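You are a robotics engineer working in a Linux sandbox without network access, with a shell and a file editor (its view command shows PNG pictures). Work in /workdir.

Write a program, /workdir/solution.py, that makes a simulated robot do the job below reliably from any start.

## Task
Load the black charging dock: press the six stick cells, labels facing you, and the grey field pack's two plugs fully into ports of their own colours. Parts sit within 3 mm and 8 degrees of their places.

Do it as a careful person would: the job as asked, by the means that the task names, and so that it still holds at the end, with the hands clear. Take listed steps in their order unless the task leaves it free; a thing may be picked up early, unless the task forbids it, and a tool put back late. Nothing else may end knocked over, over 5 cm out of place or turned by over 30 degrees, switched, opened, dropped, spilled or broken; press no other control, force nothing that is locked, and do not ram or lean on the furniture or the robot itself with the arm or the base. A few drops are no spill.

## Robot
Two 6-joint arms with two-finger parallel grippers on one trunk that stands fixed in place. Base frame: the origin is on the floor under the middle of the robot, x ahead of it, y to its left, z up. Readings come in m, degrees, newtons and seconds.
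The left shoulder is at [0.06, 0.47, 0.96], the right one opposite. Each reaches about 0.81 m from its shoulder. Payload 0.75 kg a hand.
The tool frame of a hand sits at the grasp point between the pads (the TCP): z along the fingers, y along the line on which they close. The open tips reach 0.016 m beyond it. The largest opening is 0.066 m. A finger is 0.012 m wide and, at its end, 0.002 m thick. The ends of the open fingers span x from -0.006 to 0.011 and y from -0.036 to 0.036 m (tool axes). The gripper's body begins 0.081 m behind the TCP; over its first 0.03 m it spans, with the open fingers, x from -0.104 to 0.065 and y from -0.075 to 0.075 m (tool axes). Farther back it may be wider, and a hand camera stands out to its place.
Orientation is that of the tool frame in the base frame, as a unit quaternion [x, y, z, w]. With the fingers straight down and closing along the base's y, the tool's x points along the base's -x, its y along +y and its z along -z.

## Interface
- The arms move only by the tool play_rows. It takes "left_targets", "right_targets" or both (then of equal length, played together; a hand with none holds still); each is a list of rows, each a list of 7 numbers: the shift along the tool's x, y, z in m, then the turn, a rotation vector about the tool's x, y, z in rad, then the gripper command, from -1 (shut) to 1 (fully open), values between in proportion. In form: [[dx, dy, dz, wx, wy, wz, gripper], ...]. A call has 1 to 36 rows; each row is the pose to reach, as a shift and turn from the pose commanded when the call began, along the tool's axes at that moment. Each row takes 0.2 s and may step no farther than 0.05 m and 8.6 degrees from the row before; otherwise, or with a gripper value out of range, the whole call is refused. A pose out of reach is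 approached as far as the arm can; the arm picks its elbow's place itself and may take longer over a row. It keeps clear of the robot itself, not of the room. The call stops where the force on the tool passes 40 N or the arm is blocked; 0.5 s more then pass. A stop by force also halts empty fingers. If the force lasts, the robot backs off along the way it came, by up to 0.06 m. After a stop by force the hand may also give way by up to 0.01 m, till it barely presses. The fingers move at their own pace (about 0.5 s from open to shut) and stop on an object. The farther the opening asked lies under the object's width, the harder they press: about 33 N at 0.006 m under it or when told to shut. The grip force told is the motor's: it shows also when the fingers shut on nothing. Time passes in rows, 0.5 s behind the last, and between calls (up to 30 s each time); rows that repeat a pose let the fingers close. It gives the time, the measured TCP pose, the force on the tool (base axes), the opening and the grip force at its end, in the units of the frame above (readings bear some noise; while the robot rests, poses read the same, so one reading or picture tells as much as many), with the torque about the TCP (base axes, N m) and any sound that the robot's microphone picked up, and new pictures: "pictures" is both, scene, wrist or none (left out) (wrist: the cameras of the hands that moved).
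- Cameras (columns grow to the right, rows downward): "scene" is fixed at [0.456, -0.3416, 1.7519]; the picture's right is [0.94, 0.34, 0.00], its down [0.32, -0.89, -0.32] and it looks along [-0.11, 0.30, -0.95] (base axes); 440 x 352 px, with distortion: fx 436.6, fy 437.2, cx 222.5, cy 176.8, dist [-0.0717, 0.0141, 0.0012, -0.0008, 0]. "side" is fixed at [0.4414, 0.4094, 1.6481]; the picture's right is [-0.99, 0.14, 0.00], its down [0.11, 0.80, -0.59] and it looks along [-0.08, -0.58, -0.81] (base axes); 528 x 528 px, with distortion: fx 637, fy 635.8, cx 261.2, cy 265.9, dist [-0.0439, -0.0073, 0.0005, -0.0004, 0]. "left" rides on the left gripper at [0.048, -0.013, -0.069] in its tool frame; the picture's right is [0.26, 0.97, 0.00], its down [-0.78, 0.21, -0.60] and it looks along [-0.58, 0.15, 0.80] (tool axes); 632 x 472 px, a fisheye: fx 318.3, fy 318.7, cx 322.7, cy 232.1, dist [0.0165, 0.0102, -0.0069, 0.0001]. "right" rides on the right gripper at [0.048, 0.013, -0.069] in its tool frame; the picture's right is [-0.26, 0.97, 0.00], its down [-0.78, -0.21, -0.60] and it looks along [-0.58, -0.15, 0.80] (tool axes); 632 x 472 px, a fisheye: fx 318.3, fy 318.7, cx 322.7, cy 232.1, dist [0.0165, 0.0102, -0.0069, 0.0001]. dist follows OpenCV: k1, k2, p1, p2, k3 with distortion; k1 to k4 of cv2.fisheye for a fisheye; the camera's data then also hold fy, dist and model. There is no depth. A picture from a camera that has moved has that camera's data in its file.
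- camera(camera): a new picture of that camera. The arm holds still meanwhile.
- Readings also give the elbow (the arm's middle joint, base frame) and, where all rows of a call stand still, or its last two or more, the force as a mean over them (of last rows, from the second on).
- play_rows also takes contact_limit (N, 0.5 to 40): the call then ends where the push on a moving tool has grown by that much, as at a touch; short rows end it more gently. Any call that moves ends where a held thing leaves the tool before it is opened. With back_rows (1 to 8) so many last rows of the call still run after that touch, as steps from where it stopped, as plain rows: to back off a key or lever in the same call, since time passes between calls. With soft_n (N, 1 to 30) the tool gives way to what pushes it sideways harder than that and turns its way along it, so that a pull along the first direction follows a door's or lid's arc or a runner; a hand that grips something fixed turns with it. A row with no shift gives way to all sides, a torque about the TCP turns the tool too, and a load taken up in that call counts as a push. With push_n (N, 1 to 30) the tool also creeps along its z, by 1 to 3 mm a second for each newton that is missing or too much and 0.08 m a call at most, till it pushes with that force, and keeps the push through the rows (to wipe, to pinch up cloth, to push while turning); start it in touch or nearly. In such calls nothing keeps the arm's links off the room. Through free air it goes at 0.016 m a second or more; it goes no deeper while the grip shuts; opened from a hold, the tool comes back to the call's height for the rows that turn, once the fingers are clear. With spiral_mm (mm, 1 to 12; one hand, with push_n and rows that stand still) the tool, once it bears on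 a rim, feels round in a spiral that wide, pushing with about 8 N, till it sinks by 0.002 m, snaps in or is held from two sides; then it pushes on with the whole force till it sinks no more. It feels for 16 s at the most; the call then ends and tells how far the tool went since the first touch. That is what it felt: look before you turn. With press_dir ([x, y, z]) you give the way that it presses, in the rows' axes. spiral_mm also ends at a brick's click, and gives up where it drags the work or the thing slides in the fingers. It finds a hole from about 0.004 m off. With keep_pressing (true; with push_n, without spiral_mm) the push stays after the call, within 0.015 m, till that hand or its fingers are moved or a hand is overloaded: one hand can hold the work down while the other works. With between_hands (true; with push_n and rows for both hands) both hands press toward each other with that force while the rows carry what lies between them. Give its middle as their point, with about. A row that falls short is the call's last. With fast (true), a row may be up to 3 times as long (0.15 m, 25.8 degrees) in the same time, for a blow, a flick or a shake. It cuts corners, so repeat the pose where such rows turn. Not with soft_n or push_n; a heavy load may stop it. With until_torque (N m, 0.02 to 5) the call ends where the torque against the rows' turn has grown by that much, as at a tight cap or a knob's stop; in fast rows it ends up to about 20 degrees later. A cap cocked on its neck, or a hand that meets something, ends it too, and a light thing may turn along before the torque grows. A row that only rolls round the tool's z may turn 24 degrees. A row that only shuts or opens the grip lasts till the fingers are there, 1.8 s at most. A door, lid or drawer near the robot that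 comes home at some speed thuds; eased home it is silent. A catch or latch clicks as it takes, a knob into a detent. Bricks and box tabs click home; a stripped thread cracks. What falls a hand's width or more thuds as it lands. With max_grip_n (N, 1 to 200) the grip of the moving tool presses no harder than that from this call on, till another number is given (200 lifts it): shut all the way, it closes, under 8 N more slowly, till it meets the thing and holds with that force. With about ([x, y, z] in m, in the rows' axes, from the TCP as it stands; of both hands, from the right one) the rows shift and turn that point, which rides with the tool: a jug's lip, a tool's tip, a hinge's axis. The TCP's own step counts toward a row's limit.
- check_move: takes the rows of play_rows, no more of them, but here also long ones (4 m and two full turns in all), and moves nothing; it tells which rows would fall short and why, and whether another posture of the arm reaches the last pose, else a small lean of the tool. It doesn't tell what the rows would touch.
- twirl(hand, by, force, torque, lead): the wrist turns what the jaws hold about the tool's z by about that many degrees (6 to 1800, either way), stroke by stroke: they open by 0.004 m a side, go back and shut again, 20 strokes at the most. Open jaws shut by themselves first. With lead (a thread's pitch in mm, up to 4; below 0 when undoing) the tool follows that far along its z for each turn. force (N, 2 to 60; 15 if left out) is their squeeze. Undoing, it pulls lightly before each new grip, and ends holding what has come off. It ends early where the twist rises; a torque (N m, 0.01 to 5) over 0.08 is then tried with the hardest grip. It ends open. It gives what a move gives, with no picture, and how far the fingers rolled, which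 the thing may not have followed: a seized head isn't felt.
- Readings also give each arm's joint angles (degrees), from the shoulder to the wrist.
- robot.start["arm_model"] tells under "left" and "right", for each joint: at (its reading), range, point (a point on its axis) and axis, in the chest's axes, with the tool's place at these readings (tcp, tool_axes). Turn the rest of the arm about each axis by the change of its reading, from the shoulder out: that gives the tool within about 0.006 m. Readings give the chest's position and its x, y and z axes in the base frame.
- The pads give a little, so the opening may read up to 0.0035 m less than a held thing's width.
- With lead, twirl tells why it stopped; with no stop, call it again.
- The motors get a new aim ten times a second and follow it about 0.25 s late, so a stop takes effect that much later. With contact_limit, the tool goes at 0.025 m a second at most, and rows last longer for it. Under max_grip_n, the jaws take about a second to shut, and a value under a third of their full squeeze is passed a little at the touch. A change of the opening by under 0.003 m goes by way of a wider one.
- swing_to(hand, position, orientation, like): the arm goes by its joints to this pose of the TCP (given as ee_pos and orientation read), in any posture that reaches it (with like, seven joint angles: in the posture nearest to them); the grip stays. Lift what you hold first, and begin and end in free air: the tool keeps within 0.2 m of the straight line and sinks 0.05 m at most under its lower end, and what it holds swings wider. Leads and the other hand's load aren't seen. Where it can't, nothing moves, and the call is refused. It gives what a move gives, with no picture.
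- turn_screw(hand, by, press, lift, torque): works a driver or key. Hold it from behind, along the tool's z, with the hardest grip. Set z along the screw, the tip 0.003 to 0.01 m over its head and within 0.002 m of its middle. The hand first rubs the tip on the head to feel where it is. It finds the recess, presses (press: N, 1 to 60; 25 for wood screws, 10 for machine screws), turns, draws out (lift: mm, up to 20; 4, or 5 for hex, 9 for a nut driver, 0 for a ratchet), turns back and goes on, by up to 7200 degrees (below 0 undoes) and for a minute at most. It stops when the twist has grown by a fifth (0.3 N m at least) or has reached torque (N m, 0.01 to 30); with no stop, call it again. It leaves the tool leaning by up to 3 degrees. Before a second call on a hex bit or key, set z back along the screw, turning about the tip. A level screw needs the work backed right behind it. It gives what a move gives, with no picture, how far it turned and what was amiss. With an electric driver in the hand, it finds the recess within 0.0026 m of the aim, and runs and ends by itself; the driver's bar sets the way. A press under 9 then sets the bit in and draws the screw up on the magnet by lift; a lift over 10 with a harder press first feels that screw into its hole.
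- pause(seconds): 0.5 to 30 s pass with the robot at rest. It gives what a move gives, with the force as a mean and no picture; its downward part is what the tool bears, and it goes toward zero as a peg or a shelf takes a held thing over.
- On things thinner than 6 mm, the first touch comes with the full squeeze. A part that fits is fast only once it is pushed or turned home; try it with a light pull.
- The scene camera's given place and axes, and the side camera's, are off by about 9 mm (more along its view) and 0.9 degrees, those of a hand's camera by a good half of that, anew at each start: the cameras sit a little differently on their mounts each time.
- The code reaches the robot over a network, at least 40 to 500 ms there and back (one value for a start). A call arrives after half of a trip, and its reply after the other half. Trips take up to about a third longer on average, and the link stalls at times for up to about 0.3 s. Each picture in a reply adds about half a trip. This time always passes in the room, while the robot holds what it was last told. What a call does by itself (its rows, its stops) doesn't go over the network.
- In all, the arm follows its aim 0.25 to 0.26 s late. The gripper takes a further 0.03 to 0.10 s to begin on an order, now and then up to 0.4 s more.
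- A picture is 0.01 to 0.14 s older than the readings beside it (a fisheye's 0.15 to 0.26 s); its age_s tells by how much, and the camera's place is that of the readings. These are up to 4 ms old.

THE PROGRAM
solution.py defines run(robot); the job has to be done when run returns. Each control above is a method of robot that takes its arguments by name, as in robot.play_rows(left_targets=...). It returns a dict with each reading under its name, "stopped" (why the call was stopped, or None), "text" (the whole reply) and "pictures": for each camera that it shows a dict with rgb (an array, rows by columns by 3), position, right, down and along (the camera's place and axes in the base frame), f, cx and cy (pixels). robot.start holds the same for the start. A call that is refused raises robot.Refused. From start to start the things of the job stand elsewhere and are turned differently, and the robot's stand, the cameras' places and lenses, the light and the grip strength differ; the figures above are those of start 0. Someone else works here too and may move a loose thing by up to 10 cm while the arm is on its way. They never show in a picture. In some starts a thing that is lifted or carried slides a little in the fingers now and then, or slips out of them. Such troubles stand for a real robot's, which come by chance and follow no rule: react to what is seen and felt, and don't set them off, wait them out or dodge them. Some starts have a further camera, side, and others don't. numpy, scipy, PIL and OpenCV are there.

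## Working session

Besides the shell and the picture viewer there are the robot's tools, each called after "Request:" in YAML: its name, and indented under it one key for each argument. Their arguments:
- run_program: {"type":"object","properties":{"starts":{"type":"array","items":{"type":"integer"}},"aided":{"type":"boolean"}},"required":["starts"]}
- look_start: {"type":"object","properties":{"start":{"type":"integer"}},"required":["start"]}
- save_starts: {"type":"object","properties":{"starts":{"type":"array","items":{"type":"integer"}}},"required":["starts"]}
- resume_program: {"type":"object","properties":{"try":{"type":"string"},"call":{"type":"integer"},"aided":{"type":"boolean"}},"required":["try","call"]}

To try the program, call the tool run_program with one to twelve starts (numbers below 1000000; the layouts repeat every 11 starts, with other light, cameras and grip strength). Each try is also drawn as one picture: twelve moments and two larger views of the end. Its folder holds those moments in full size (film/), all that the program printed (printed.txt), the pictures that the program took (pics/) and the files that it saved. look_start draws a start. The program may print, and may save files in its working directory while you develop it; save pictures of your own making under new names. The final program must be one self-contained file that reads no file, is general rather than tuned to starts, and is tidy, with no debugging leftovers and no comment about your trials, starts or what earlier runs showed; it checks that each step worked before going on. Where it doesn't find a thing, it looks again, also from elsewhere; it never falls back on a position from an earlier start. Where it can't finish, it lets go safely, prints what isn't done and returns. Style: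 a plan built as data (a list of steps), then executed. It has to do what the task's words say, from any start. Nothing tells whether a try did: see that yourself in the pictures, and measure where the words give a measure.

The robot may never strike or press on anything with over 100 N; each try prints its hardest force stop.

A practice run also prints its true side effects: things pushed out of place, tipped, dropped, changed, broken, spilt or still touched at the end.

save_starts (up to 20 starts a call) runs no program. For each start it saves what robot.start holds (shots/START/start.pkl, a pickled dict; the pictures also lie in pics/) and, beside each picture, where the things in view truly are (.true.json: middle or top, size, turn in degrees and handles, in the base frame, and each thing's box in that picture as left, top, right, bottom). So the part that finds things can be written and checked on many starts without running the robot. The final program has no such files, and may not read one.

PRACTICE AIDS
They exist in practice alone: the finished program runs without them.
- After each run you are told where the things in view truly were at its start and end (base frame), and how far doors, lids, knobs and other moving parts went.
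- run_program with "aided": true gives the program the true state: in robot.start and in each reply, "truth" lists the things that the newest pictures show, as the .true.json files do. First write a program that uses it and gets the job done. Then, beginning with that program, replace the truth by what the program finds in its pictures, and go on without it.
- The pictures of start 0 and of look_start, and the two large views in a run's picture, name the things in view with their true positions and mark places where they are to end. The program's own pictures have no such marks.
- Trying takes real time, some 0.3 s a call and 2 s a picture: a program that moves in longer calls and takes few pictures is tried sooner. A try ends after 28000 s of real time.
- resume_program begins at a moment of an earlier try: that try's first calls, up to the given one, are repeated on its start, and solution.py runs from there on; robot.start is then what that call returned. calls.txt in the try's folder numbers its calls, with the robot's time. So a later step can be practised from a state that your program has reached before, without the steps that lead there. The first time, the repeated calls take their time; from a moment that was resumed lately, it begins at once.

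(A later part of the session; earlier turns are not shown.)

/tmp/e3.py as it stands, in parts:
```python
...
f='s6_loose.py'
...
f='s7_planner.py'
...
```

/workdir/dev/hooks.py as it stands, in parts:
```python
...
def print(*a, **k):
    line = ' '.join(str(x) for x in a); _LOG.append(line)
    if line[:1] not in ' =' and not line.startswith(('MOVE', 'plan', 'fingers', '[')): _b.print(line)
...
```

```bash
cd /workdir; cat src/s8*.py
```

```text
# ---------------------------------------------------------------- taking and inserting

SHOULDER = np.radians([0, 1, 0, 0, 0, 0])
LANDINGS = (-0.6, -1.6, 0.2, -2.3, 1.0, -1.1, 1.9, -3.1, 2.8, -0.2, 3.6)        # mm ahead of a hole, in the order tried


def confirm(bench, part, hand):
    """See whether a part is still about where it was, and refine its pose."""
    view, held_fast = bench.look(hand), part.site and part in bench.cells
    spread = (0.02, 0.02, 0.04, 0.6, 0.6, 1.0) if held_fast else (0.06, 0.06, 0.08, 1.5, 1.5, 0.7)
    pose, share = bench.refit(part, [view], part.pose, spread)
    print('    confirm', round(share, 2), untwist(inverse(part.pose) @ pose))  # DEV
    if share < 0.45:
        moved = bench.refit(part, [view], part.pose, (0.1, 0.1, 0.15, 4, 4, 2))
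        print('    confirm wide', round(moved[1], 2), untwist(inverse(part.pose) @ moved[0]))  # DEV
        pose, share = moved if moved[1] > 0.6 else (pose, share)
    found = share > (0.42 if part in bench.cells else 0.3)
    if found:
        part.pose = pose
    return found


def check_load(bench, hand):
    """See that the hand still holds its part; True if it has not slid since the last look."""
    before = hand.part.grasp
    if not bench.look(hand).holds:
        raise Setback(f'the {hand.part.name} is not seen in the hand')
    return np.linalg.norm((hand.part.grasp - before)[:3, 3]) < 2.5


def draw_back(hand, distance):
    hand.glide([hand.tool() @ shift(0, 0, -distance)], 16.0)


def close_in(hand, grasp, tool):
    """Bring the open fingers to a tool pose that they are nearly at; False if they don't get there."""
    for allowed in (3, 3.5, 4.5):
        hand.play([hand.aim + SHOULDER * np.degrees(hand.steer(grasp.pad, carry(tool, grasp.pad), 2))] * 2)
        print('    grasp error', untwist(inverse(tool) @ hand.tool())[3:])  # DEV
        if np.linalg.norm((hand.tool() - tool)[:3, 3]) < allowed:
            return True
        hand.glide([shift(0, 0, 7) @ tool, shift(0, 0, 3) @ tool])
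    return False


def come_near(bench, part, hand, grasp):
    """Open the fingers for a grasp and come along them to a little way before it."""
    hand.opening, tool = grasp.width + grasp.gap, part.pose @ grasp.tool
    bench.travel(hand, tool @ shift(0, 0, -part.back_off))
    if part.back_off > 30:
        hand.glide([tool @ shift(0, 0, -30)], 16.0)


def lift(hand, part, grasp):
    rise = 15 + (part.site.clear if part.site else 15)
    hand.part, hand.pad, part.site = part, grasp.pad, None
    part.grasp = inverse(hand.tool() @ hand.mount()) @ part.pose
    hand.glide([shift(0, 0, rise) @ hand.tool()])


def free_grasp(bench, part, hand, grasp, planned):
    """The tool pose for a grasp, turned as the part now lies or else as planned; None if neither is free."""
    exact = part.pose @ grasp.tool
    for tool in (exact, shift(*carry(exact, grasp.pad) - carry(planned, grasp.pad)) @ planned):
        dip = bench.dip(tool, hand.opening)
        tool = shift(0, 0, max(0, dip - 0.7)) @ tool
        if dip < 7 and hand.slack(tool) > 2 and bench.clearance(hand, tool, hand.opening, but=part) > -2:
            return tool
    return None


def take(bench, part, hand, grasp):
    """Grasp a part and lift it clear."""
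    def give_up(reason):
        hand.grip(grasp.width + grasp.gap)
        draw_back(hand, part.back_off)
        part.lose(part.pose)
        raise Setback(reason)

    planned = part.pose @ grasp.tool
    come_near(bench, part, hand, grasp)
    for back in (12, 0):
        if (back or part in bench.plugs or not part.site) and not confirm(bench, part, hand):
            give_up(f'the {part.name} is not where it was')
        tool = free_grasp(bench, part, hand, grasp, planned)
        if tool is None:
            give_up(f'the {part.name} has moved out of reach')
        hand.glide([shift(0, 0, 2) @ tool @ shift(0, 0, -back)])
    if not close_in(hand, grasp, tool):
        give_up(f'the hand did not get to the {part.name}')
    hand.shut(grasp.width)
    print('    width', hand.width, hand.reply[hand.name + '_grip_force'], hand.reply['time_s'])  # DEV
    if not grasp.width - 3 < hand.width < grasp.width + 1:
        give_up(f'the fingers missed the {part.name}')
    lift(hand, part, grasp)
    check_load(bench, hand)


def draw_out(bench, plug, hand, grasp, goal):
    """Pinch a loose plug's lead and lead the plug to where there is more room."""
    plug.drawn, tool = plug.drawn + 1, plug.pose @ grasp.tool
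    come_near(bench, plug, hand, grasp)
    bench.look(hand)
    hand.glide([shift(0, 0, 2) @ tool])
    close_in(hand, grasp, tool)
    hand.shut(grasp.width)
    print('    width', hand.width, hand.reply[hand.name + '_grip_force'], hand.reply['time_s'])  # DEV
    lift(hand, plug, grasp)
    lay_down(bench, hand, goal)


def seat_in_reach(bench, hand, site, turn):
    """The seat if the hand has reach and room there as it holds its part; in a spare slot a plug may lean."""
    mouth, closing = bench.seat(site, turn) @ shift(0, 0, site.catch), (hand.mount() @ hand.part.grasp)[1, :3]
    for lean in (0, 5, -5, 10, -10, 15, -15, 20, -20) if site.on == 'rack' and hand.part in bench.plugs else (0,):
        seat = mouth @ spin(closing, lean) @ shift(0, 0, -site.catch)
        tool = hand.carrying_to(seat)
        if all(hand.slack(pose) > 2 and bench.clearance(hand, pose, hand.width + 2) > -1.5
               for pose in (tool, shift(0, 0, 30) @ tool)):
            return seat
    return None


def hover(bench, hand, site, turn):
    """Hold the part's nose just over a site's hole, starting anew whenever it slides in the fingers."""
    for _ in range(5):
        seat = seat_in_reach(bench, hand, site, turn)
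        if seat is None:
            break
        over = hand.carrying_to(shift(0, 0, site.clear + 20) @ seat)
        far = np.linalg.norm((over - hand.tool())[:3, 3]) > 30 or np.abs(hand.joints(over) - hand.q).max() > 0.15
        lean = inverse(bench.seat(site, turn)) @ seat
        if far or not hand.in_step:
            bench.travel(hand, over)
            if not check_load(bench, hand):
                continue
        mouth = hand.joints(hand.carrying_to(seat @ shift(0, 0, site.catch)))
        floor = hand.tool(mouth)[2, 3] - site.catch + site.clear
        high, low = hand.raised(mouth, floor + 14), hand.raised(mouth, floor + 3.5)
        hand.go([hand.raised(hand.q, floor + 14), high, high, low], 5.0)
        if check_load(bench, hand):
            print('    lean', round(lean_of(seat)))  # DEV
            return bench.seat(site, turn) @ lean
    raise Setback(f'the {hand.part.name} lies badly in the hand')


def feel_for_hole(hand, site, seat, start):
    """Set the nose lightly on the rim, start mm ahead of the hole, and wag it back, then forward, until it is in."""
    nose, mouth = hand.nose(), carry(seat, (0, 0, site.catch))
    sideways = unit(hand.tool()[:3, 1] * (1, 1, 0))
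    axes = np.array([np.cross(sideways, Z), sideways, Z])
    way = np.degrees(hand.steer(nose, mouth + start * axes[0]))
    hand.play([hand.aim + SHOULDER * (way + 0.3)] * 3, 1.5)
    slopes, strains = hand.levers(nose)
    supple = np.diag([1, 0, 1, 1, 1, 1]) @ strains          # the shoulder sticks too much for fine moves
    steps, strains = supple @ np.linalg.inv(slopes @ supple) @ axes[:2].T, strains @ axes.T
    rest, origin = hand.aim, axes[:2] @ (carry(hand.tool(), nose) - mouth)
    sweep = iter(start + np.r_[np.arange(0, -2.6, -0.5), np.arange(-2.6, 3.3, 0.45)])
    pull, drags, push, rim, goal = 0, {1: 0.7, -1: -0.7}, 1.0, -np.inf, None
    for side in itertools.cycle((1, -1)):
        x, y, z = axes @ (carry(hand.tool(), nose) - mouth)
        print('    feel', np.array([x, y, z]), np.degrees(hand.q - hand.aim), goal, round(pull, 1), round(drags[-side], 1), push)  # DEV
        rim = max(rim, z)
        if hand.heard or z < np.clip(rim, 0.5, 1.0) - 2:
            return True
        if z < np.clip(rim, -0.5, 0.6) - 0.55:
            push, pull, drags[side], goal = push + 1, 0, 0.6 * side, (x, y + 0.5 * side)
        else:
            if goal:
                pull = np.clip(pull + 0.3 * (goal[0] - x), -3, 3)
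                drags[-side] = np.clip(drags[-side] + 0.35 * (goal[1] - y), -3.5, 3.5)
            goal = next(sweep, None), 0.9 * side
        if goal[0] is None or abs(x - start) > 5 or abs(y) > 4 or z > 4 or push > 7 or not hand.in_step:
            return False
        strain = strains @ (pull, drags[side], -push)
        aim = rest + steps @ (goal - origin) + strain
        aim[1] = hand.q[1] + strain[1]
        hand.play([aim] * 2)


def press(hand, site, seat):
    """Push the held part straight down until it snaps in, or sits in the rack; its height over the seat."""
    lowest, hardest = -1.5, 17
    if site.on == 'rack':
        lowest, hardest = 0.8 - lean_of(seat) / 8, 6 if hand.part.kind in HUE else 9
    entry, (_, strains) = carry(inverse(seat), hand.load()[:3, 3]), hand.levers(hand.nose())
    for force in itertools.count(2):
        place = carry(inverse(seat), hand.load()[:3, 3])
        print('    press', place, np.degrees(hand.q - hand.aim), force - 1)  # DEV
        astray = np.linalg.norm((place - entry)[:2]) > 3 or not hand.in_step
        if hand.heard or place[2] < lowest or force > hardest or astray:
            return place[2]
        upright = hand.joints(hand.carrying_to(seat @ shift(*entry[:2], place[2])))
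        hand.play([upright - hand.SAG + hand.DRAG * (0, 1, 0, 0, 0, 0) - strains @ Z * force])


def release(bench, hand, latched=False):
    """Open the fingers and draw back; a loose plug gets all the room there is, or its lead would drag it along."""
    part, tool, gap = hand.part, hand.tool(), LEAVING_GAP + 0.5
    if part in bench.plugs and not latched:
        room = {gap: bench.clearance(hand, tool, hand.width + gap, but=part) for gap in (gap, 8, 16, 28, 40)}
        gap = max(wide for wide in room if room[wide] >= min(3, room[gap] - 0.3))
    hand.grip(max(hand.width, 5.5) + gap)
    hand.part, part.grasp, distance = None, None, part.back_off
    aside = shift(*30 * unit(tool[:3, 0] * (1, 1, 0)) + 6 * Z) @ tool
    if gap > 20 and hand.slack(aside) > 6 and bench.clearance(hand, aside, but=part) > 4:
        hand.glide([aside])
        distance -= 25
    draw_back(hand, distance)


def straighten(hand, pose):
    """Stand the held part upright at a pose."""
    pinch = carry(inverse(hand.mount() @ hand.part.grasp), hand.pad)
    hand.steer(hand.pad, carry(pose, pinch), 2)


def check_seat(bench, part, site, turn, views, height):
    """See that a part sits in a site; it was left at about this height over the seat."""
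    seat = bench.seat(site, turn)
    fits = [bench.refit(part, views, seat @ shift(0, 0, z), (0.04, 0.04, 0.04, 0.4, 0.4, 1.2), pivot=4)
            for z in span(0, max(height, 3), 3)]
    part.pose, share = max(fits, key=lambda found: found[1])
    print('    seated', part.name, site.name, round(share, 2), untwist(inverse(seat) @ part.pose)[3:], round(lean_of(part.pose), 1))  # DEV
    if share < 0.4 or (part.pose - seat)[2, 3] > sitting_height(site):
        part.lose(seat)
        raise Setback(f'the {part.name} does not sit in {site.name}')
    part.site, part.turn = site, turn


def correct_depth(hand, rise):
    """A nose that stops short of the snap bears on the rim: it is higher, and nearer to the camera, than it looked."""
    sight = hand.part.grasp[:3, 3]
    fall = (hand.tool() @ hand.mount())[2, :3] @ sight
    hand.part.grasp = shift(*sight * min(rise, 4) / min(fall, -30)) @ hand.part.grasp


def leave_seated(bench, hand, site, turn, seat, height):
    """Ease the push, let go of a part at about this height over its seat and see that it sits there."""
    part = hand.part
    part.pose = seat @ shift(0, 0, max(height, 0) * (site.on == 'rack'))
    hand.play([hand.q - hand.SAG + 0.8 * SHOULDER] * 2)
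    if part in bench.plugs and site.on == 'rack':
        release(bench, hand)
        part.lose(seat)         # its lead tilts it, so it is studied anew
    else:
        straighten(hand, part.pose)
        release(bench, hand, site.on == 'dock')
        check_seat(bench, part, site, turn, [bench.look(hand)], height)


def insert(bench, hand, site, turn):
    """Carry the held part to a site and press it home."""
    part = hand.part
    for start in LANDINGS:
        seat, hand.heard = hover(bench, hand, site, turn), False
        if feel_for_hole(hand, site, seat, start - 0.6 * (part in bench.plugs)):
            height = press(hand, site, seat)
            if hand.heard or height < (sitting_height(site) + lean_of(seat) / 20 if site.on == 'rack' else 1):
                leave_seated(bench, hand, site, turn, seat, height)
                return
            if site.on == 'dock' and height < site.catch:
                correct_depth(hand, site.catch - height)
        hand.glide([shift(0, 0, 8) @ hand.carrying_to(seat @ shift(0, 0, site.clear))])
    raise Setback(f'the {part.name} found no way into {site.name}')


def let_fall(bench, hand):
    part, pose = hand.part, hand.load()
    release(bench, hand)
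    part.lose(pose)
    hand.go([hand.raised(hand.q, 130)])


def lay_down(bench, hand, pose):
    """Bring the tool down to a pose just over the table and let go there."""
    bench.travel(hand, shift(0, 0, 20) @ pose)
    hand.glide([pose])
    let_fall(bench, hand)


def resting_place(bench, hand):
    """A tool pose that holds its part just over the table: about as it first stood, or else on a free piece."""
    body = hand.part.box.moved(hand.mount() @ hand.part.grasp).skin(10)
    points, home = np.vstack([body, hand_points(round(hand.width))]), bench.homes.get(hand.part.kind)
    for swing, turn in itertools.product((0, -10, 10, -20, 20, -30, 30), home.turns if home else ()):
        pose = hand.carrying_to(bench.seat(home, turn)) @ shift(*hand.pad) @ spin(Y, swing) @ shift(*-hand.pad)
        pose[2, 3] += 2 - carry(pose, body)[:, 2].min()
        if hand.slack(pose) > 6 and bench.clearance(hand, pose) > 1:
            return pose
    near = open_place(bench, hand.part, hand.load()[:3, 3])[:2] if hand.part in bench.plugs else (-185, 80)
    places = sorted(grid((-185, -160, -80), range(-60, 391, 15)), key=lambda place: np.linalg.norm(place - near))
    for place, tilt, heading in itertools.product(places, (10, 30), (0, -45, 45, -90, 90)):
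        pose = tilted(heading, tilt)
        pose[:3, 3] = *place - carry(pose, body).mean(0)[:2], 3 - carry(pose, points)[:, 2].min()
        if hand.slack(pose) > 10 and gaps(carry(pose, points), bench.boxes() + bench.UNSEEN).min() > 15:
            return pose
    return hand.tool()


def free_hand(bench, hand):
    """After a setback, bring a held part to any site that it can still reach, or else put it down."""
    if hand.holds():
        spots = [spot for spot in bench.free_spots(hand.part) if seat_in_reach(bench, hand, *spot) is not None]
        for spot in spots[:1] + spots[1:][-1:]:
            try:
                if hand.holds():
                    insert(bench, hand, *spot)
            except Setback as setback:
                print(f'Setback: {setback}.')
    if hand.holds():
        lay_down(bench, hand, resting_place(bench, hand))
    elif hand.part:
        let_fall(bench, hand)


def make_move(bench, move):
    """Carry out a move; True if the part now sits where the plan expects it."""
    DEV['tag'] = getattr(move, 'site', None) and move.site.name or 'pull'; checkpoint(bench, move); print('== ', move.part.name, DEV['tag'], 'call', DEV['n'], move.hand.name, 'side', move.grasp.side, 'tilt', round(180 - lean_of(move.grasp.tool)), move.grasp.pad[2], move.grasp.gap, 'hazard', round(hazard(bench, move.part, move.grasp), 2), 't', move.hand.reply['time_s'])  # DEV
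    part, hand, grasp = move[:3]
    tool = part.pose @ grasp.tool
    try:
        if isinstance(move, Pull):
            draw_out(bench, *move)
        else:
            take(bench, part, hand, grasp)
            if move.site.on == 'table':
                lay_down(bench, hand, hand.carrying_to(bench.seat(move.site, move.turn)))
            else:
                insert(bench, hand, move.site, move.turn)
    except Setback as setback:
        print(f'Setback: {setback}.')
        part.failures.append(tool)
        free_hand(bench, hand)
        return False
    return part.site is not None


def waiting(parts):
    return [part for part in parts if part.pose is not None and not part.docked()]


def load_cells(bench):
    """Dock the cells, looking and planning anew after each setback."""
    for _ in range(12):
        for cell in bench.cells:
            if cell.pose is None:
                seek(bench, cell)
        moves = Planner(bench, waiting(bench.cells)).solve() if waiting(bench.cells) else []
        if not moves:
            return
        for move in moves:
            if not make_move(bench, move):
                break


def load_plugs(bench):
    """Dock the plugs, looking and planning anew before each move, since it shifts the leads."""
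    vain_looks = 0
    for _ in range(18):
        if all(plug.docked() for plug in bench.plugs) or vain_looks == 3:
            return
        find_plugs(bench)
        moves = plug_move(bench, waiting(bench.plugs)) if waiting(bench.plugs) else []
        if moves:
            make_move(bench, moves[0])
        else:
            vain_looks += 1
```

```bash
cd /workdir/runs/023_start100; cat printed.txt | head -40; sed -n '600,660p' calls.txt | cut -c1-260; ls pics | sed -n '1,400p' | tr '\n' ' ' | cut -c1-3000
```

```text
Setback: the fingers missed the blue cell.
Setback: the fingers missed the red cell.
Setback: the fingers missed the blue cell.
Setback: the hand did not get to the yellow plug.
Setback: the fingers missed the yellow plug.
Setback: the hand did not get to the yellow plug.
Setback: the hand did not get to the yellow plug.
Setback: the hand did not get to the yellow plug.
Setback: the hand did not get to the yellow plug.
Setback: the hand did not get to the yellow plug.
Setback: the hand did not get to the yellow plug.
Setback: the hand did not get to the yellow plug.
Setback: the hand did not get to the yellow plug.
Setback: the hand did not get to the yellow plug.
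Not docked: yellow plug, white plug.
600 1500.6 s play_rows
601 1501.4 s play_rows
602 1502.2 s play_rows
603 1504.0 s play_rows
604 1505.1 s play_rows
605 1506.1 s play_rows
606 1507.1 s play_rows
607 1508.1 s play_rows
608 1509.2 s play_rows
609 1510.2 s play_rows
610 1511.2 s play_rows
611 1512.0 s play_rows
612 1512.8 s play_rows
613 1513.7 s play_rows
614 1514.5 s play_rows
615 1515.3 s play_rows
616 1516.1 s play_rows
617 1516.9 s play_rows
618 1517.7 s play_rows
619 1518.9 s play_rows
620 1520.6 s play_rows
621 1524.1 s play_rows
622 1526.9 s play_rows
623 1535.4 s play_rows
624 1540.6 s play_rows
625 1540.7 s camera
626 1549.0 s play_rows
627 1551.4 s play_rows
628 1551.5 s camera
629 1560.0 s play_rows
630 1562.8 s play_rows
631 1562.9 s camera
632 1569.8 s play_rows
633 1569.9 s camera
634 1585.0 s play_rows
635 1587.1 s play_rows
636 1587.2 s camera
637 1595.4 s play_rows
638 1596.8 s play_rows
639 1596.9 s camera
640 1605.4 s play_rows
641 1609.8 s play_rows
642 1609.9 s camera
643 1617.3 s play_rows
644 1617.5 s camera
645 1643.5 s play_rows
646 1645.2 s play_rows
647 1645.3 s camera
648 1646.9 s play_rows
649 1647.0 s camera
650 1648.5 s play_rows
651 1649.4 s play_rows
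652 1650.2 s play_rows
653 1651.2 s play_rows
654 1653.8 s play_rows
655 1654.7 s play_rows
656 1655.5 s play_rows
657 1656.5 s play_rows
658 1659.1 s play_rows
659 1659.9 s play_rows
660 1660.8 s play_rows
000_left.json 000_left.png 000_right.json 000_right.png 000_scene.json 000_scene.png 000_side.json 000_side.png 014_scene.json 014_scene.png 018_right.json 018_right.png 021_right.json 021_right.png 024_right.json 024_right.png 027_right.json 027_right.png 035_left.json 035_left.png 039_left.json 039_left.png 042_left.json 042_left.png 046_left.json 046_left.png 050_left.json 050_left.png 060_left.json 060_left.png 063_left.json 063_left.png 065_left.json 065_left.png 083_left.json 083_left.png 085_left.json 085_left.png 095_left.json 095_left.png 099_left.json 099_left.png 1001_left.json 1001_left.png 1004_left.json 1004_left.png 1007_left.json 1007_left.png 1009_left.json 1009_left.png 1013_left.json 1013_left.png 101_left.json 101_left.png 1038_left.json 1038_left.png 1041_left.json 1041_left.png 1044_left.json 1044_left.png 1046_left.json 1046_left.png 1049_left.json 1049_left.png 1052_left.json 1052_left.png 1055_left.json 1055_left.png 1057_left.json 1057_left.png 1061_left.json 1061_left.png 1086_left.json 1086_left.png 1089_left.json 1089_left.png 1092_left.json 1092_left.png 1094_left.json 1094_left.png 1096_left.json 1096_left.png 1099_left.json 1099_left.png 1102_left.json 1102_left.png 1104_left.json 1104_left.png 1108_left.json 1108_left.png 1111_left.json 1111_left.png 1114_left.json 1114_left.png 1116_left.json 1116_left.png 1118_left.json 1118_left.png 1121_left.json 1121_left.png 1125_left.json 1125_left.png 1150_left.json 1150_left.png 1153_left.json 1153_left.png 1157_left.json 1157_left.png 1159_left.json 1159_left.png 1162_left.json 1162_left.png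 1165_left.json 1165_left.png 1168_left.json 1168_left.png 1170_left.json 1170_left.png 1172_left.json 1172_left.png 1175_left.json 1175_left.png 1177_left.json 1177_left.png 1180_left.json 1180_left.png 1183_left.json 1183_left.png 1210_left.json 1210_left.png 1213_left.json 1213_left.png 1216_left.json 1216_left.png 1218_left.json 1218_left.png 1221_left.json 1221_left.png 1224_left.json 1224_left.png 1227_left.json 1227_left.png 1229_left.json 1229_left.png 1231_left.json 1231_left.png 1234_left.json 1234_left.png 1236_left.json 1236_left.png 1238_left.json 1238_left.png 1242_left.json 1242_left.png 1245_left.json 1245_left.png 1248_left.json 1248_left.png 1251_left.json 1251_left.png 1254_left.json 1254_left.png 1256_left.json 1256_left.png 1260_left.json 1260_left.png 1262_left.json 1262_left.png 1280_left.json 1280_left.png 1283_left.json 1283_left.png 1286_left.json 1286_left.png 1288_left.json 1288_left.png 1291_left.json 1291_left.png 1295_left.json 1295_left.png 1298_left.json 1298_left.png 1300_left.json 1300_left.png 1304_left.json 1304_left.png 1306_left.json 1306_left.png 130_left.json 130_left.png 1324_left.json 1324_left.png 1327_left.json 1327_left.png 1330_left.json 1330_left.png 1332_left.json 1332_left.png 1335_left.json 1335_left.png 1338_left.json 1338_left.png 133_left.json 133_left.png 1341_left.json 1341_left.png 1343_left.json 1343_left.png 1347_left.json 134
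```

```bash
cd /workdir; cat src/s7*.py src/s9*.py
```

```text
# ---------------------------------------------------------------- planning the moves

# tool is the tool's pose in the part's frame, pad the point of the tool that meets the part's axis,
# and gap how much wider than the part the fingers come.
Grasp = namedtuple('Grasp', 'tool pad side width cost gap', defaults=(10,))
Move = namedtuple('Move', 'part hand grasp site turn')
Pull = namedtuple('Pull', 'part hand grasp goal')       # a plug is drawn by its lead until the tool is at goal
EFFORT = {'dock': 1, 'rack': 1.8, 'table': 4}
LEAVING_GAP = 4         # how much wider than a part the fingers leave it
LEAD_REACH = 165        # how far from the pack a lead can be led out and stay slack


def grasps(part):
    """All grasps of a part; the squarer the fingers come to a lying part, the deeper the table lets them go."""
    for (height, depth, tilts, cost), side in itertools.product(part.pinches, (0, 90, 180, 270)):
        width = 2 * part.box.high[0 if side % 180 else 1]
        for tilt in tilts:
            pad = np.array([3.2, 0, depth - np.interp(abs(tilt - 90), (0, 20, 30), (2.7, 1.4, 0))])
            yield Grasp(shift(0, 0, height) @ tilted(side, tilt) @ shift(*-pad), pad, side, width,
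                        cost + ((tilt - 42) / 40) ** 2 + 0.15 * (side != 0))


def strain(hand, tool, back_off):
    """The cost of an arm's nearness to its limits as it comes to a tool pose and lifts from there."""
    slack = min(hand.slack(pose) for pose in (tool, tool @ shift(0, 0, -back_off), shift(0, 0, 30) @ tool))
    return np.inf if slack < 6 else (max(0, 28 - slack) / 20) ** 2 + 1.5 * max(0, 9 - slack)


def eased(hand, tool):
    """A tool pose rolled out of the wrist's dead angle; a loose part turns along as the fingers shut."""
    roll = np.degrees(hand.joints(tool)[5])
    return tool @ spin(Z, np.clip(roll, -165, 165) - roll)


def brushed(lead, poses, widths):
    """How nearly the hand meets each point of a lead at these tool poses and openings, from 0 to 1."""
    points = np.vstack([carry(inverse(pose), lead) for pose in poses])
    near = np.min([hand_tree(round(width)).query(points, distance_upper_bound=5)[0] for width in widths], 0)
    return np.clip(1 - near.reshape(len(poses), len(lead)).min(0) / 5, 0, 1)


def fouling(bench, plug, pose, tool, widths):
    """How much of the other lead the hand and a plug meet on their way straight up or down."""
    lead, lifts = bench.other_lead(plug), [shift(0, 0, up) for up in span(0, 60, 10)]
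    near = np.min([plug.box.moved(lift @ pose).distance(lead) for lift in lifts], 0)
    return np.maximum(brushed(lead, [lift @ tool for lift in lifts], widths), np.clip(1 - near / 5, 0, 1))


def hazard(bench, part, grasp):
    """The risk that a grasp fails as before, tips a plug by its lead or hooks the other lead; 1 is much."""
    tool, opening = part.pose @ grasp.tool, grasp.width + grasp.gap
    risk = sum(np.exp(-((untwist(inverse(failed) @ tool) / np.repeat((0.45, 30), 3)) ** 2).sum())
               for failed in part.failures)
    if part in bench.cells:
        return risk
    way = [tool @ shift(0, 0, -back) for back in span(0, part.back_off, 12)]
    way += [shift(0, 0, up) @ way[-1] for up in span(12, 72, 12)]
    own = brushed(part.lead, way, [opening]) + 0.2 * brushed(part.lead, [tool], [opening - grasp.gap / 2])
    lead = bench.other_lead(part)
    other = np.maximum(brushed(lead, way, [opening]), fouling(bench, part, part.pose, tool, (0, grasp.width, opening)))
    other[np.abs(carry(inverse(tool), lead)[:, 1]) > opening / 2 + 6] /= 4      # there it is only pushed aside
    firm = part.site or lean_of(part.pose) > 35
    return risk + own @ np.exp(-np.arange(len(own)) * LEAD_STEP / 90) / (8 if firm else 3) + other.sum() / 5


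class Planner:
    """Finds the cheapest moves that bring parts to their ports, by way of the rack or the table where needed."""

    def __init__(self, bench, wanted, daring=np.inf):
        self.bench, self.wanted, self.daring, self.parts = bench, wanted, daring, bench.standing()
        self.shapes = {part.kind: part for part in wanted}
        sites = bench.sites + [*TABLE_SITES, *bench.homes.values()] * any(lean_of(part.pose) > 25 for part in wanted)
        self.spots = [(site, turn, bench.seat(site, turn), self.shapes[kind].box) for site in sites
                      for kind in sorted(set(site.takes) & set(self.shapes))[:1] for turn in site.turns]
        self.goals = range(len(self.spots))
        self.start = tuple(range(len(self.spots), len(self.spots) + len(self.parts)))
        self.spots += [(part.site, part.turn, part.pose, part.box) for part in self.parts]
        self.fixed = bench.boxes()[:-len(self.parts)] + bench.ground()
        self.grasps = {kind: list(grasps(part)) for kind, part in self.shapes.items()}
        self.room, self.stance, self.offers, self.to_go = map(
            functools.lru_cache(None), (self.room, self.stance, self.offers, self.to_go))

    def room(self, kind, spot, index, gap):
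        """The cost of a grasp's nearness to fixed things and leads, and of a part at each other spot."""
        grasp, (site, _, pose, body) = self.grasps[kind][index]._replace(gap=gap), self.spots[spot]
        part, opening = self.shapes[kind], grasp.width + gap
        dip = 0 if site else self.bench.dip(pose @ grasp.tool, opening)
        tool, points = shift(0, 0, dip + 0.4 * (not site)) @ pose @ grasp.tool, hand_points(round(opening))
        points = np.vstack([carry(tool @ shift(0, 0, -back), points) for back in span(0, part.back_off, 24)])
        if site and site.on == 'table':
            points = np.vstack([points, carry(pose, body.skin(5))])
        fixed = gaps(points, self.fixed, 10).min()
        if fixed < (1.5 if site else 0.3) or dip > 4:
            return np.inf, None
        if spot in self.goals:
            risk = 0 if kind in HUE else fouling(self.bench, part, pose, tool, [opening]).sum() / 30
        else:
            risk = hazard(self.bench, self.parts[spot - len(self.goals)], grasp)
            if risk > self.daring and not site:
                return np.inf, None
        boxes = [box.moved(place) for _, _, place, box in self.spots]
        eye, axis = carry(tool, EYE), carry(pose, np.outer((0.12, 0.3, 0.48), Z) * body.high[2])
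        hiding = np.array([np.mean(box.grown(3).entry(eye, axis) < 1) for box in boxes])
        others = gaps(points, boxes, 8)
        costs = np.where(others < 1, np.inf, 0.008 * (8 - others) ** 2 + hiding * (2.5 if gap == LEAVING_GAP else 0.6))
        costs[[i == spot or site is not None and other[0] == site for i, other in enumerate(self.spots)]] = 0
        return 0.05 * max(0, 8 - fixed) + 0.3 * dip + 4 * risk, costs

    def tool(self, kind, spot, index, hand):
        site, _, pose, _ = self.spots[spot]
        tool = pose @ self.grasps[kind][index].tool
        return tool if site else eased(hand, tool)

    def stance(self, kind, spot, index, hand):
        return strain(hand, self.tool(kind, spot, index, hand), self.shapes[kind].back_off)

    def offers(self, kind, source, goal):
        """The ways to move a part between two spots: cost, cost per occupied spot, hand and grasp."""
        found, site, (origin, _, pose, _) = [], self.spots[goal][0], self.spots[source]
        if kind not in site.takes or site == origin or origin and site.on == 'table':
            return found
        lying = lean_of(pose) > 35
        for hand, (index, grasp) in itertools.product(self.bench.hands, enumerate(self.grasps[kind])):
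            cost = EFFORT[site.on] + grasp.cost + sum(self.stance(kind, spot, index, hand) for spot in (source, goal))
            cost += 0.6 * (kind not in HUE and site.on == 'rack' and grasp.side % 180 > 0)
            if cost == np.inf or grasp.pad[2] >= 12 and not lying:
                continue
            tool = inverse(pose) @ self.tool(kind, source, index, hand)
            for gap in (10,) if kind in HUE or source in self.goals else (10, 6 if lying else 24):
                taking, near_source = self.room(kind, source, index, gap)
                leaving, near_goal = self.room(kind, goal, index, LEAVING_GAP) if taking < np.inf else (np.inf, None)
                if leaving < np.inf:
                    found.append((cost + taking + leaving + 0.3 * (gap != 10), near_source + near_goal, hand,
                                  grasp._replace(gap=gap, tool=tool)))
        return found

    def to_go(self, kind, spot, moves=4):
        """The least cost of docking a part from a spot if no other part were in the way."""
        site = self.spots[spot][0]
        if site and site.on == 'dock':
            return 0
        return min((offer[0] + self.to_go(kind, goal, moves - 1) for goal in self.goals if moves
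                    for offer in self.offers(kind, spot, goal)), default=np.inf)

    def solve(self):
        """The moves that dock the most of the wanted parts."""
        movable = [i for i, part in enumerate(self.parts)
                   if part in self.wanted and 0 < self.to_go(part.kind, self.start[i]) < np.inf]
        order, closed, best = itertools.count(), set(), (np.inf, [])
        queue = [(0, next(order), 0, self.start, [])]
        while queue and len(closed) < 3000 and best[0]:
            _, _, cost, state, moves = heapq.heappop(queue)
            layout = frozenset(zip((part.kind for part in self.parts), state))
            if layout in closed:
                continue
            closed.add(layout)
            open_parts = [i for i in movable if self.to_go(self.parts[i].kind, state[i])]
            best = min(best, (len(open_parts), moves), key=lambda found: found[0])
            taken = {self.spots[spot][0] for spot in state}
            for i, goal in itertools.product(open_parts, self.goals):
                part, (site, turn, _, _), rest = self.parts[i], self.spots[goal], list(state[:i] + state[i + 1:])
                offers = [] if site in taken else self.offers(part.kind, state[i], goal)
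                ways = [(price + near[rest].sum(), hand, grasp) for price, near, hand, grasp in offers]
                price, hand, grasp = min(ways, key=lambda way: way[0], default=(np.inf, None, None))
                if hand is None:
                    continue
                after = (*state[:i], goal, *state[i + 1:])
                price += cost + 0.05 * bool(moves and moves[-1].hand is not hand)
                promise = price + 1.3 * sum(self.to_go(self.parts[k].kind, after[k]) for k in movable)
                if promise < np.inf:
                    move = Move(part, hand, grasp, site, turn)
                    heapq.heappush(queue, (promise, next(order), price, after, moves + [move]))
        print('plan', len(closed), round(cost, 2))  # DEV
        return best[1]


def outlet(bench, plug):
    """Where a plug's lead leaves the pack."""
    if bench.pack is None:
        return plug.lead[-1] if len(plug.lead) else plug.pose[:3, 3]
    return min(carry(bench.pack, [(0, PACK.low[1], 14), (0, PACK.high[1], 14)]), key=lambda end: end[0])


def open_place(bench, plug, now):
    """A new place on the table for a plug, with room round it and its lead drawn out clear of the other."""
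    start, places = outlet(bench, plug), grid(span(-185, -110, 15), span(100, 420, 10), [10])
    other = np.vstack([bench.other_lead(plug), start])[:, :2]
    cord = np.linspace(start, places, 9)[4:, :, :2]
    room = np.min([box.distance(places) for box in bench.boxes(but=plug)], 0)
    crossing = cKDTree(other).query(cord)[0].min(0)
    bearing = np.degrees(np.arctan2(*(start - places)[:, 1::-1].T)) - (5 if plug is bench.plugs[0] else -35)
    shoulders = carry(inverse(level(*bench.calibration.state[Calibration.BENCH])),
                      [hand.linkage.shoulder for hand in bench.hands])
    reach = cKDTree(shoulders[:, :2]).query(places[:, :2])[0]
    costs = (np.maximum(0, 45 - room) + 0.5 * np.maximum(0, reach - 510) + 0.5 * np.maximum(0, 30 - crossing)
             + 0.6 * np.abs(bearing) + 0.5 * np.abs(np.linalg.norm(places - start, axis=1) - 125)
             + np.maximum(0, 35 - np.linalg.norm((places - now)[:, :2], axis=1)))
    return places[costs.argmin()] * (1, 1, 0)


def pulls(bench, plug, daring):
    """The ways to draw a plug out to an open place by its lead, with their costs."""
    lead, pad, start = plug.lead, np.array([3.2, 0, 8]), outlet(bench, plug)
    body = carry(plug.pose, plug.box.skin(30))
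    way = open_place(bench, plug, plug.pose[:3, 3]) - (*body.mean(0)[:2], body[:, 2].min() - 2)
    for k, heading, tilt in itertools.product(range(8, min(len(lead) - 3, 60), 2),
                                              range(0, 360, 20), range(-30, 51, 20)):
        tool = shift(*lead[k]) @ tilted(heading, tilt) @ shift(*-pad)
        _, across, along = np.abs(unit(lead[k + 3] - lead[k - 3]) @ tool[:3, :3])
        if across > 0.3 or along > 0.75:
            continue
        out = lead[k] + way - start
        goal = start + out * min(1, (LEAD_REACH - k * LEAD_STEP) / np.linalg.norm(out[:2]))
        goal[2] = np.clip(lead[k, 2] + way[2], 35, 70)
        goals = [shift(*goal) @ tilted(heading + turn, tilt) @ shift(*-pad)
                 for turn in ((0, -30, 30), (-70, -40), (70, 40))[plug.drawn % 3]]
        strains = [(strain(hand, tool, plug.back_off) + strain(hand, end, plug.back_off) + 0.2 * (end is not goals[0]),
                    hand, end) for hand in bench.hands for end in goals]
        cost, hand, end = min(strains, key=lambda option: option[0])
        grasp = Grasp(inverse(plug.pose) @ tool, pad, 0, 2, 0, 16)
        if cost < np.inf and min(bench.clearance(hand, pose, 18) for pose in (tool, tool @ shift(0, 0, -35), end)) > 3:
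            risk = hazard(bench, plug, grasp)
            if risk < daring:
                yield cost + 4 * risk + across + along + k * LEAD_STEP / 40, Pull(plug, hand, grasp, end)


def plug_move(bench, plugs):
    """The next move for the first of these plugs; if none is safe, it or the plug in its way is drawn out."""
    first, last, alone = plugs[0], plugs[-1], copy.copy(bench)
    alone.plugs = [plug if plug is first or plug.site else Part(plug.kind) for plug in bench.plugs]
    for more in (0, 1, 3, 9):
        daring = 1 + 0.4 * first.drawn + more
        moves = Planner(bench, [first], daring).solve()
        if moves:
            return moves[:1]
        plug = last if last is not first and last.drawn < 2 and Planner(alone, [first], daring).solve() else first
        offers = [] if plug.site and more < 3 else list(pulls(bench, plug, 1 + more))
        if offers:
            return [min(offers, key=lambda offer: offer[0])[1]]
    return Planner(bench, plugs).solve()[:1]


# ---------------------------------------------------------------- the job

def calibrate(bench):
    for hand in bench.hands:
        for sights in SURVEYS:
            if survey(bench, hand, sights):
                break
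    if not bench.rack_found:
        raise Setback('the rack was not found')


def inspect(bench, parts):
    """Look at docked parts from the front; False if one does not sit in its port after all."""
    parts, views = [part for part in parts if part.docked()], []
    for part in sorted(parts, key=lambda part: part.site.place[1]):
        middle = carry(part.pose, (0, 0, 15))
        if not views or middle[1] > seen + 30:
            seen = middle[1] + 20
            views = glances(bench, middle + 20 * Y, [(-15, 55, 170), (15, 55, 170)])
        try:
            check_seat(bench, part, part.site, part.turn, views, 6)
        except Setback as setback:
            print(f'Setback: {setback}.')
    return all(part.docked() for part in parts)


def dock(bench, parts, load):
    """Dock parts until a look at them shows that they have stayed in."""
    for _ in range(3):
        load(bench)
        if inspect(bench, parts):
            return


def dock_cells(bench):
    dock(bench, bench.cells, load_cells)


def dock_plugs(bench):
    dock(bench, bench.plugs, load_plugs)


def clear_hands(bench):
    for hand in sorted(bench.hands, key=lambda hand: hand is not bench.busy):
        free_hand(bench, hand)
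        bench.park(hand)


PLAN = [('find the dock', find_dock),
        ('calibrate the hands', calibrate),
        ('read the ports', read_ports),
        ('read the rack', read_rack),
        ('dock the cells', dock_cells),
        ('dock the plugs', dock_plugs),
        ('make sure of the cells', dock_cells),
        ('clear the hands', clear_hands)]


def attempt(bench, name, step):
    """Run a step, once more if anything goes wrong; False if it fails both times."""
    for _ in range(2):
        try:
            step(bench)
            return True
        except Exception as trouble:
            print(f'Could not {name}: {trouble}.')
            print('    ', __import__('traceback').format_exc())  # DEV
    return False


def run(robot):
    bench = Bench(robot)
    for name, step in PLAN:
        if not attempt(bench, name, step):
            attempt(bench, *PLAN[-1])
            break
    open_parts = [part.name for part in bench.cells + bench.plugs if not part.docked()]
    open_parts += ['cells'] * (not bench.cells)
    print('Not docked: ' + ', '.join(open_parts) + '.' if open_parts else 'All cells and plugs are docked.')
```

```bash
cd /workdir; ls runs/023_start100; cat mont.py | head -30; cat runs/023_start100/pics/647_left.json; sed -n '660,700p' runs/023_start100/calls.txt | tr '\n' ';'; python3 mont.py v/a.png 3 0.8 runs/023_start100/pics/{642,644,647,649}_left.png $(ls runs/023_start100/pics/6[6-9]?_left.png | head -5)
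```

```text
calls.txt
film
film.png
pics
printed.txt
solution.py
import sys,cv2,numpy as np
def mont(ims,cols,out,labels=None):
    h=max(i.shape[0] for i in ims); w=max(i.shape[1] for i in ims)
    rows=(len(ims)+cols-1)//cols
    M=np.zeros((rows*h,cols*w,3),np.uint8)
    for k,i in enumerate(ims):
        if i.ndim==2: i=cv2.cvtColor(i,cv2.COLOR_GRAY2BGR)
        M[k//cols*h:k//cols*h+i.shape[0],k%cols*w:k%cols*w+i.shape[1]]=i
        if labels: cv2.putText(M,str(labels[k]),(k%cols*w+3,k//cols*h+14),0,0.5,(0,255,255),1)
    cv2.imwrite(out,M)
if __name__=='__main__':
    out,cols,sc=sys.argv[1],int(sys.argv[2]),float(sys.argv[3])
    ims=[cv2.resize(cv2.imread(f),None,fx=sc,fy=sc,interpolation=cv2.INTER_CUBIC if sc>1 else cv2.INTER_AREA) for f in sys.argv[4:]]
    mont(ims,cols,out,[f[-28:] for f in sys.argv[4:]])
660 1660.8 s play_rows;661 1661.8 s play_rows;662 1664.4 s play_rows;663 1665.8 s play_rows;664 1668.2 s play_rows;665 1669.8 s play_rows;666 1678.0 s play_rows;667 1681.6 s play_rows;668 1681.7 s camera;669 1690.0 s play_rows;670 1692.4 s play_rows;671 1692.5 s camera;672 1700.9 s play_rows;673 1703.1 s play_rows;674 1703.2 s camera;675 1709.8 s play_rows;676 1709.9 s camera;677 1725.6 s play_rows;678 1727.4 s play_rows;679 1727.5 s camera;680 1735.9 s play_rows;681 1737.3 s play_rows;682 1737.4 s camera;683 1746.1 s play_rows;684 1750.5 s play_rows;685 1750.6 s camera;686 1758.3 s play_rows;687 1758.4 s camera;688 1788.4 s play_rows;689 1790.0 s play_rows;690 1790.2 s camera;691 1792.8 s play_rows;692 1792.9 s camera;693 1795.2 s play_rows;694 1796.0 s play_rows;695 1796.9 s play_rows;696 1798.1 s play_rows;697 1800.9 s play_rows;698 1801.7 s play_rows;699 1802.5 s play_rows;700 1803.5 s play_rows;cat: runs/023_start100/pics/647_left.json: No such file or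 directory
[ WARN:0@0.032] global loadsave.cpp:275 findDecoder imread_('runs/023_start100/pics/642_left.png'): can't open/read file: check file path/integrity
Traceback (most recent call last):
  File "/workdir/mont.py", line 13, in <module>
    ims=[cv2.resize(cv2.imread(f),None,fx=sc,fy=sc,interpolation=cv2.INTER_CUBIC if sc>1 else cv2.INTER_AREA) for f in sys.argv[4:]]
         ~~~~~~~~~~^^^^^^^^^^^^^^^^^^^^^^^^^^^^^^^^^^^^^^^^^^^^^^^^^^^^^^^^^^^^^^^^^^^^^^^^^^^^^^^^^^^^^^^^^^
cv2.error: OpenCV(4.12.0) /io/opencv/modules/imgproc/src/resize.cpp:4208: error: (-215:Assertion failed) !ssize.empty() in function 'resize'
```

```bash
cd /workdir; cat > dev/pm.py <<'E'
import sys,os,re,json
run=sys.argv[1]
calls=[l.split() for l in open(f'{run}/calls.txt') if 'camera' in l]
pics=sorted([(int(f.split('_')[0]),f) for f in os.listdir(f'{run}/pics') if f.endswith('.png') and not f.startswith('000')])
print(len(calls),len(pics),file=sys.stderr)
lo,hi=int(sys.argv[2]),int(sys.argv[3])
for c,p in zip(calls,pics):
    if lo<=int(c[0])<=hi: print(f'{run}/pics/{p[1]}',end=' ')
E
python3 dev/pm.py runs/023_start100 640 700; echo; python3 mont.py v/a.png 3 0.8 $(python3 dev/pm.py runs/023_start100 642 649)  $(python3 dev/pm.py runs/023_start100 687 693) $(python3 dev/pm.py runs/023_start100 730 740)
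```

```text
runs/023_start100/pics/696_left.png runs/023_start100/pics/698_left.png runs/023_start100/pics/701_left.png runs/023_start100/pics/703_left.png runs/023_start100/pics/722_left.png runs/023_start100/pics/726_left.png runs/023_start100/pics/729_left.png runs/023_start100/pics/731_left.png runs/023_start100/pics/734_left.png runs/023_start100/pics/737_left.png runs/023_start100/pics/740_left.png runs/023_start100/pics/742_left.png runs/023_start100/pics/746_left.png runs/023_start100/pics/748_left.png 286 286
286 286
286 286
286 286
```

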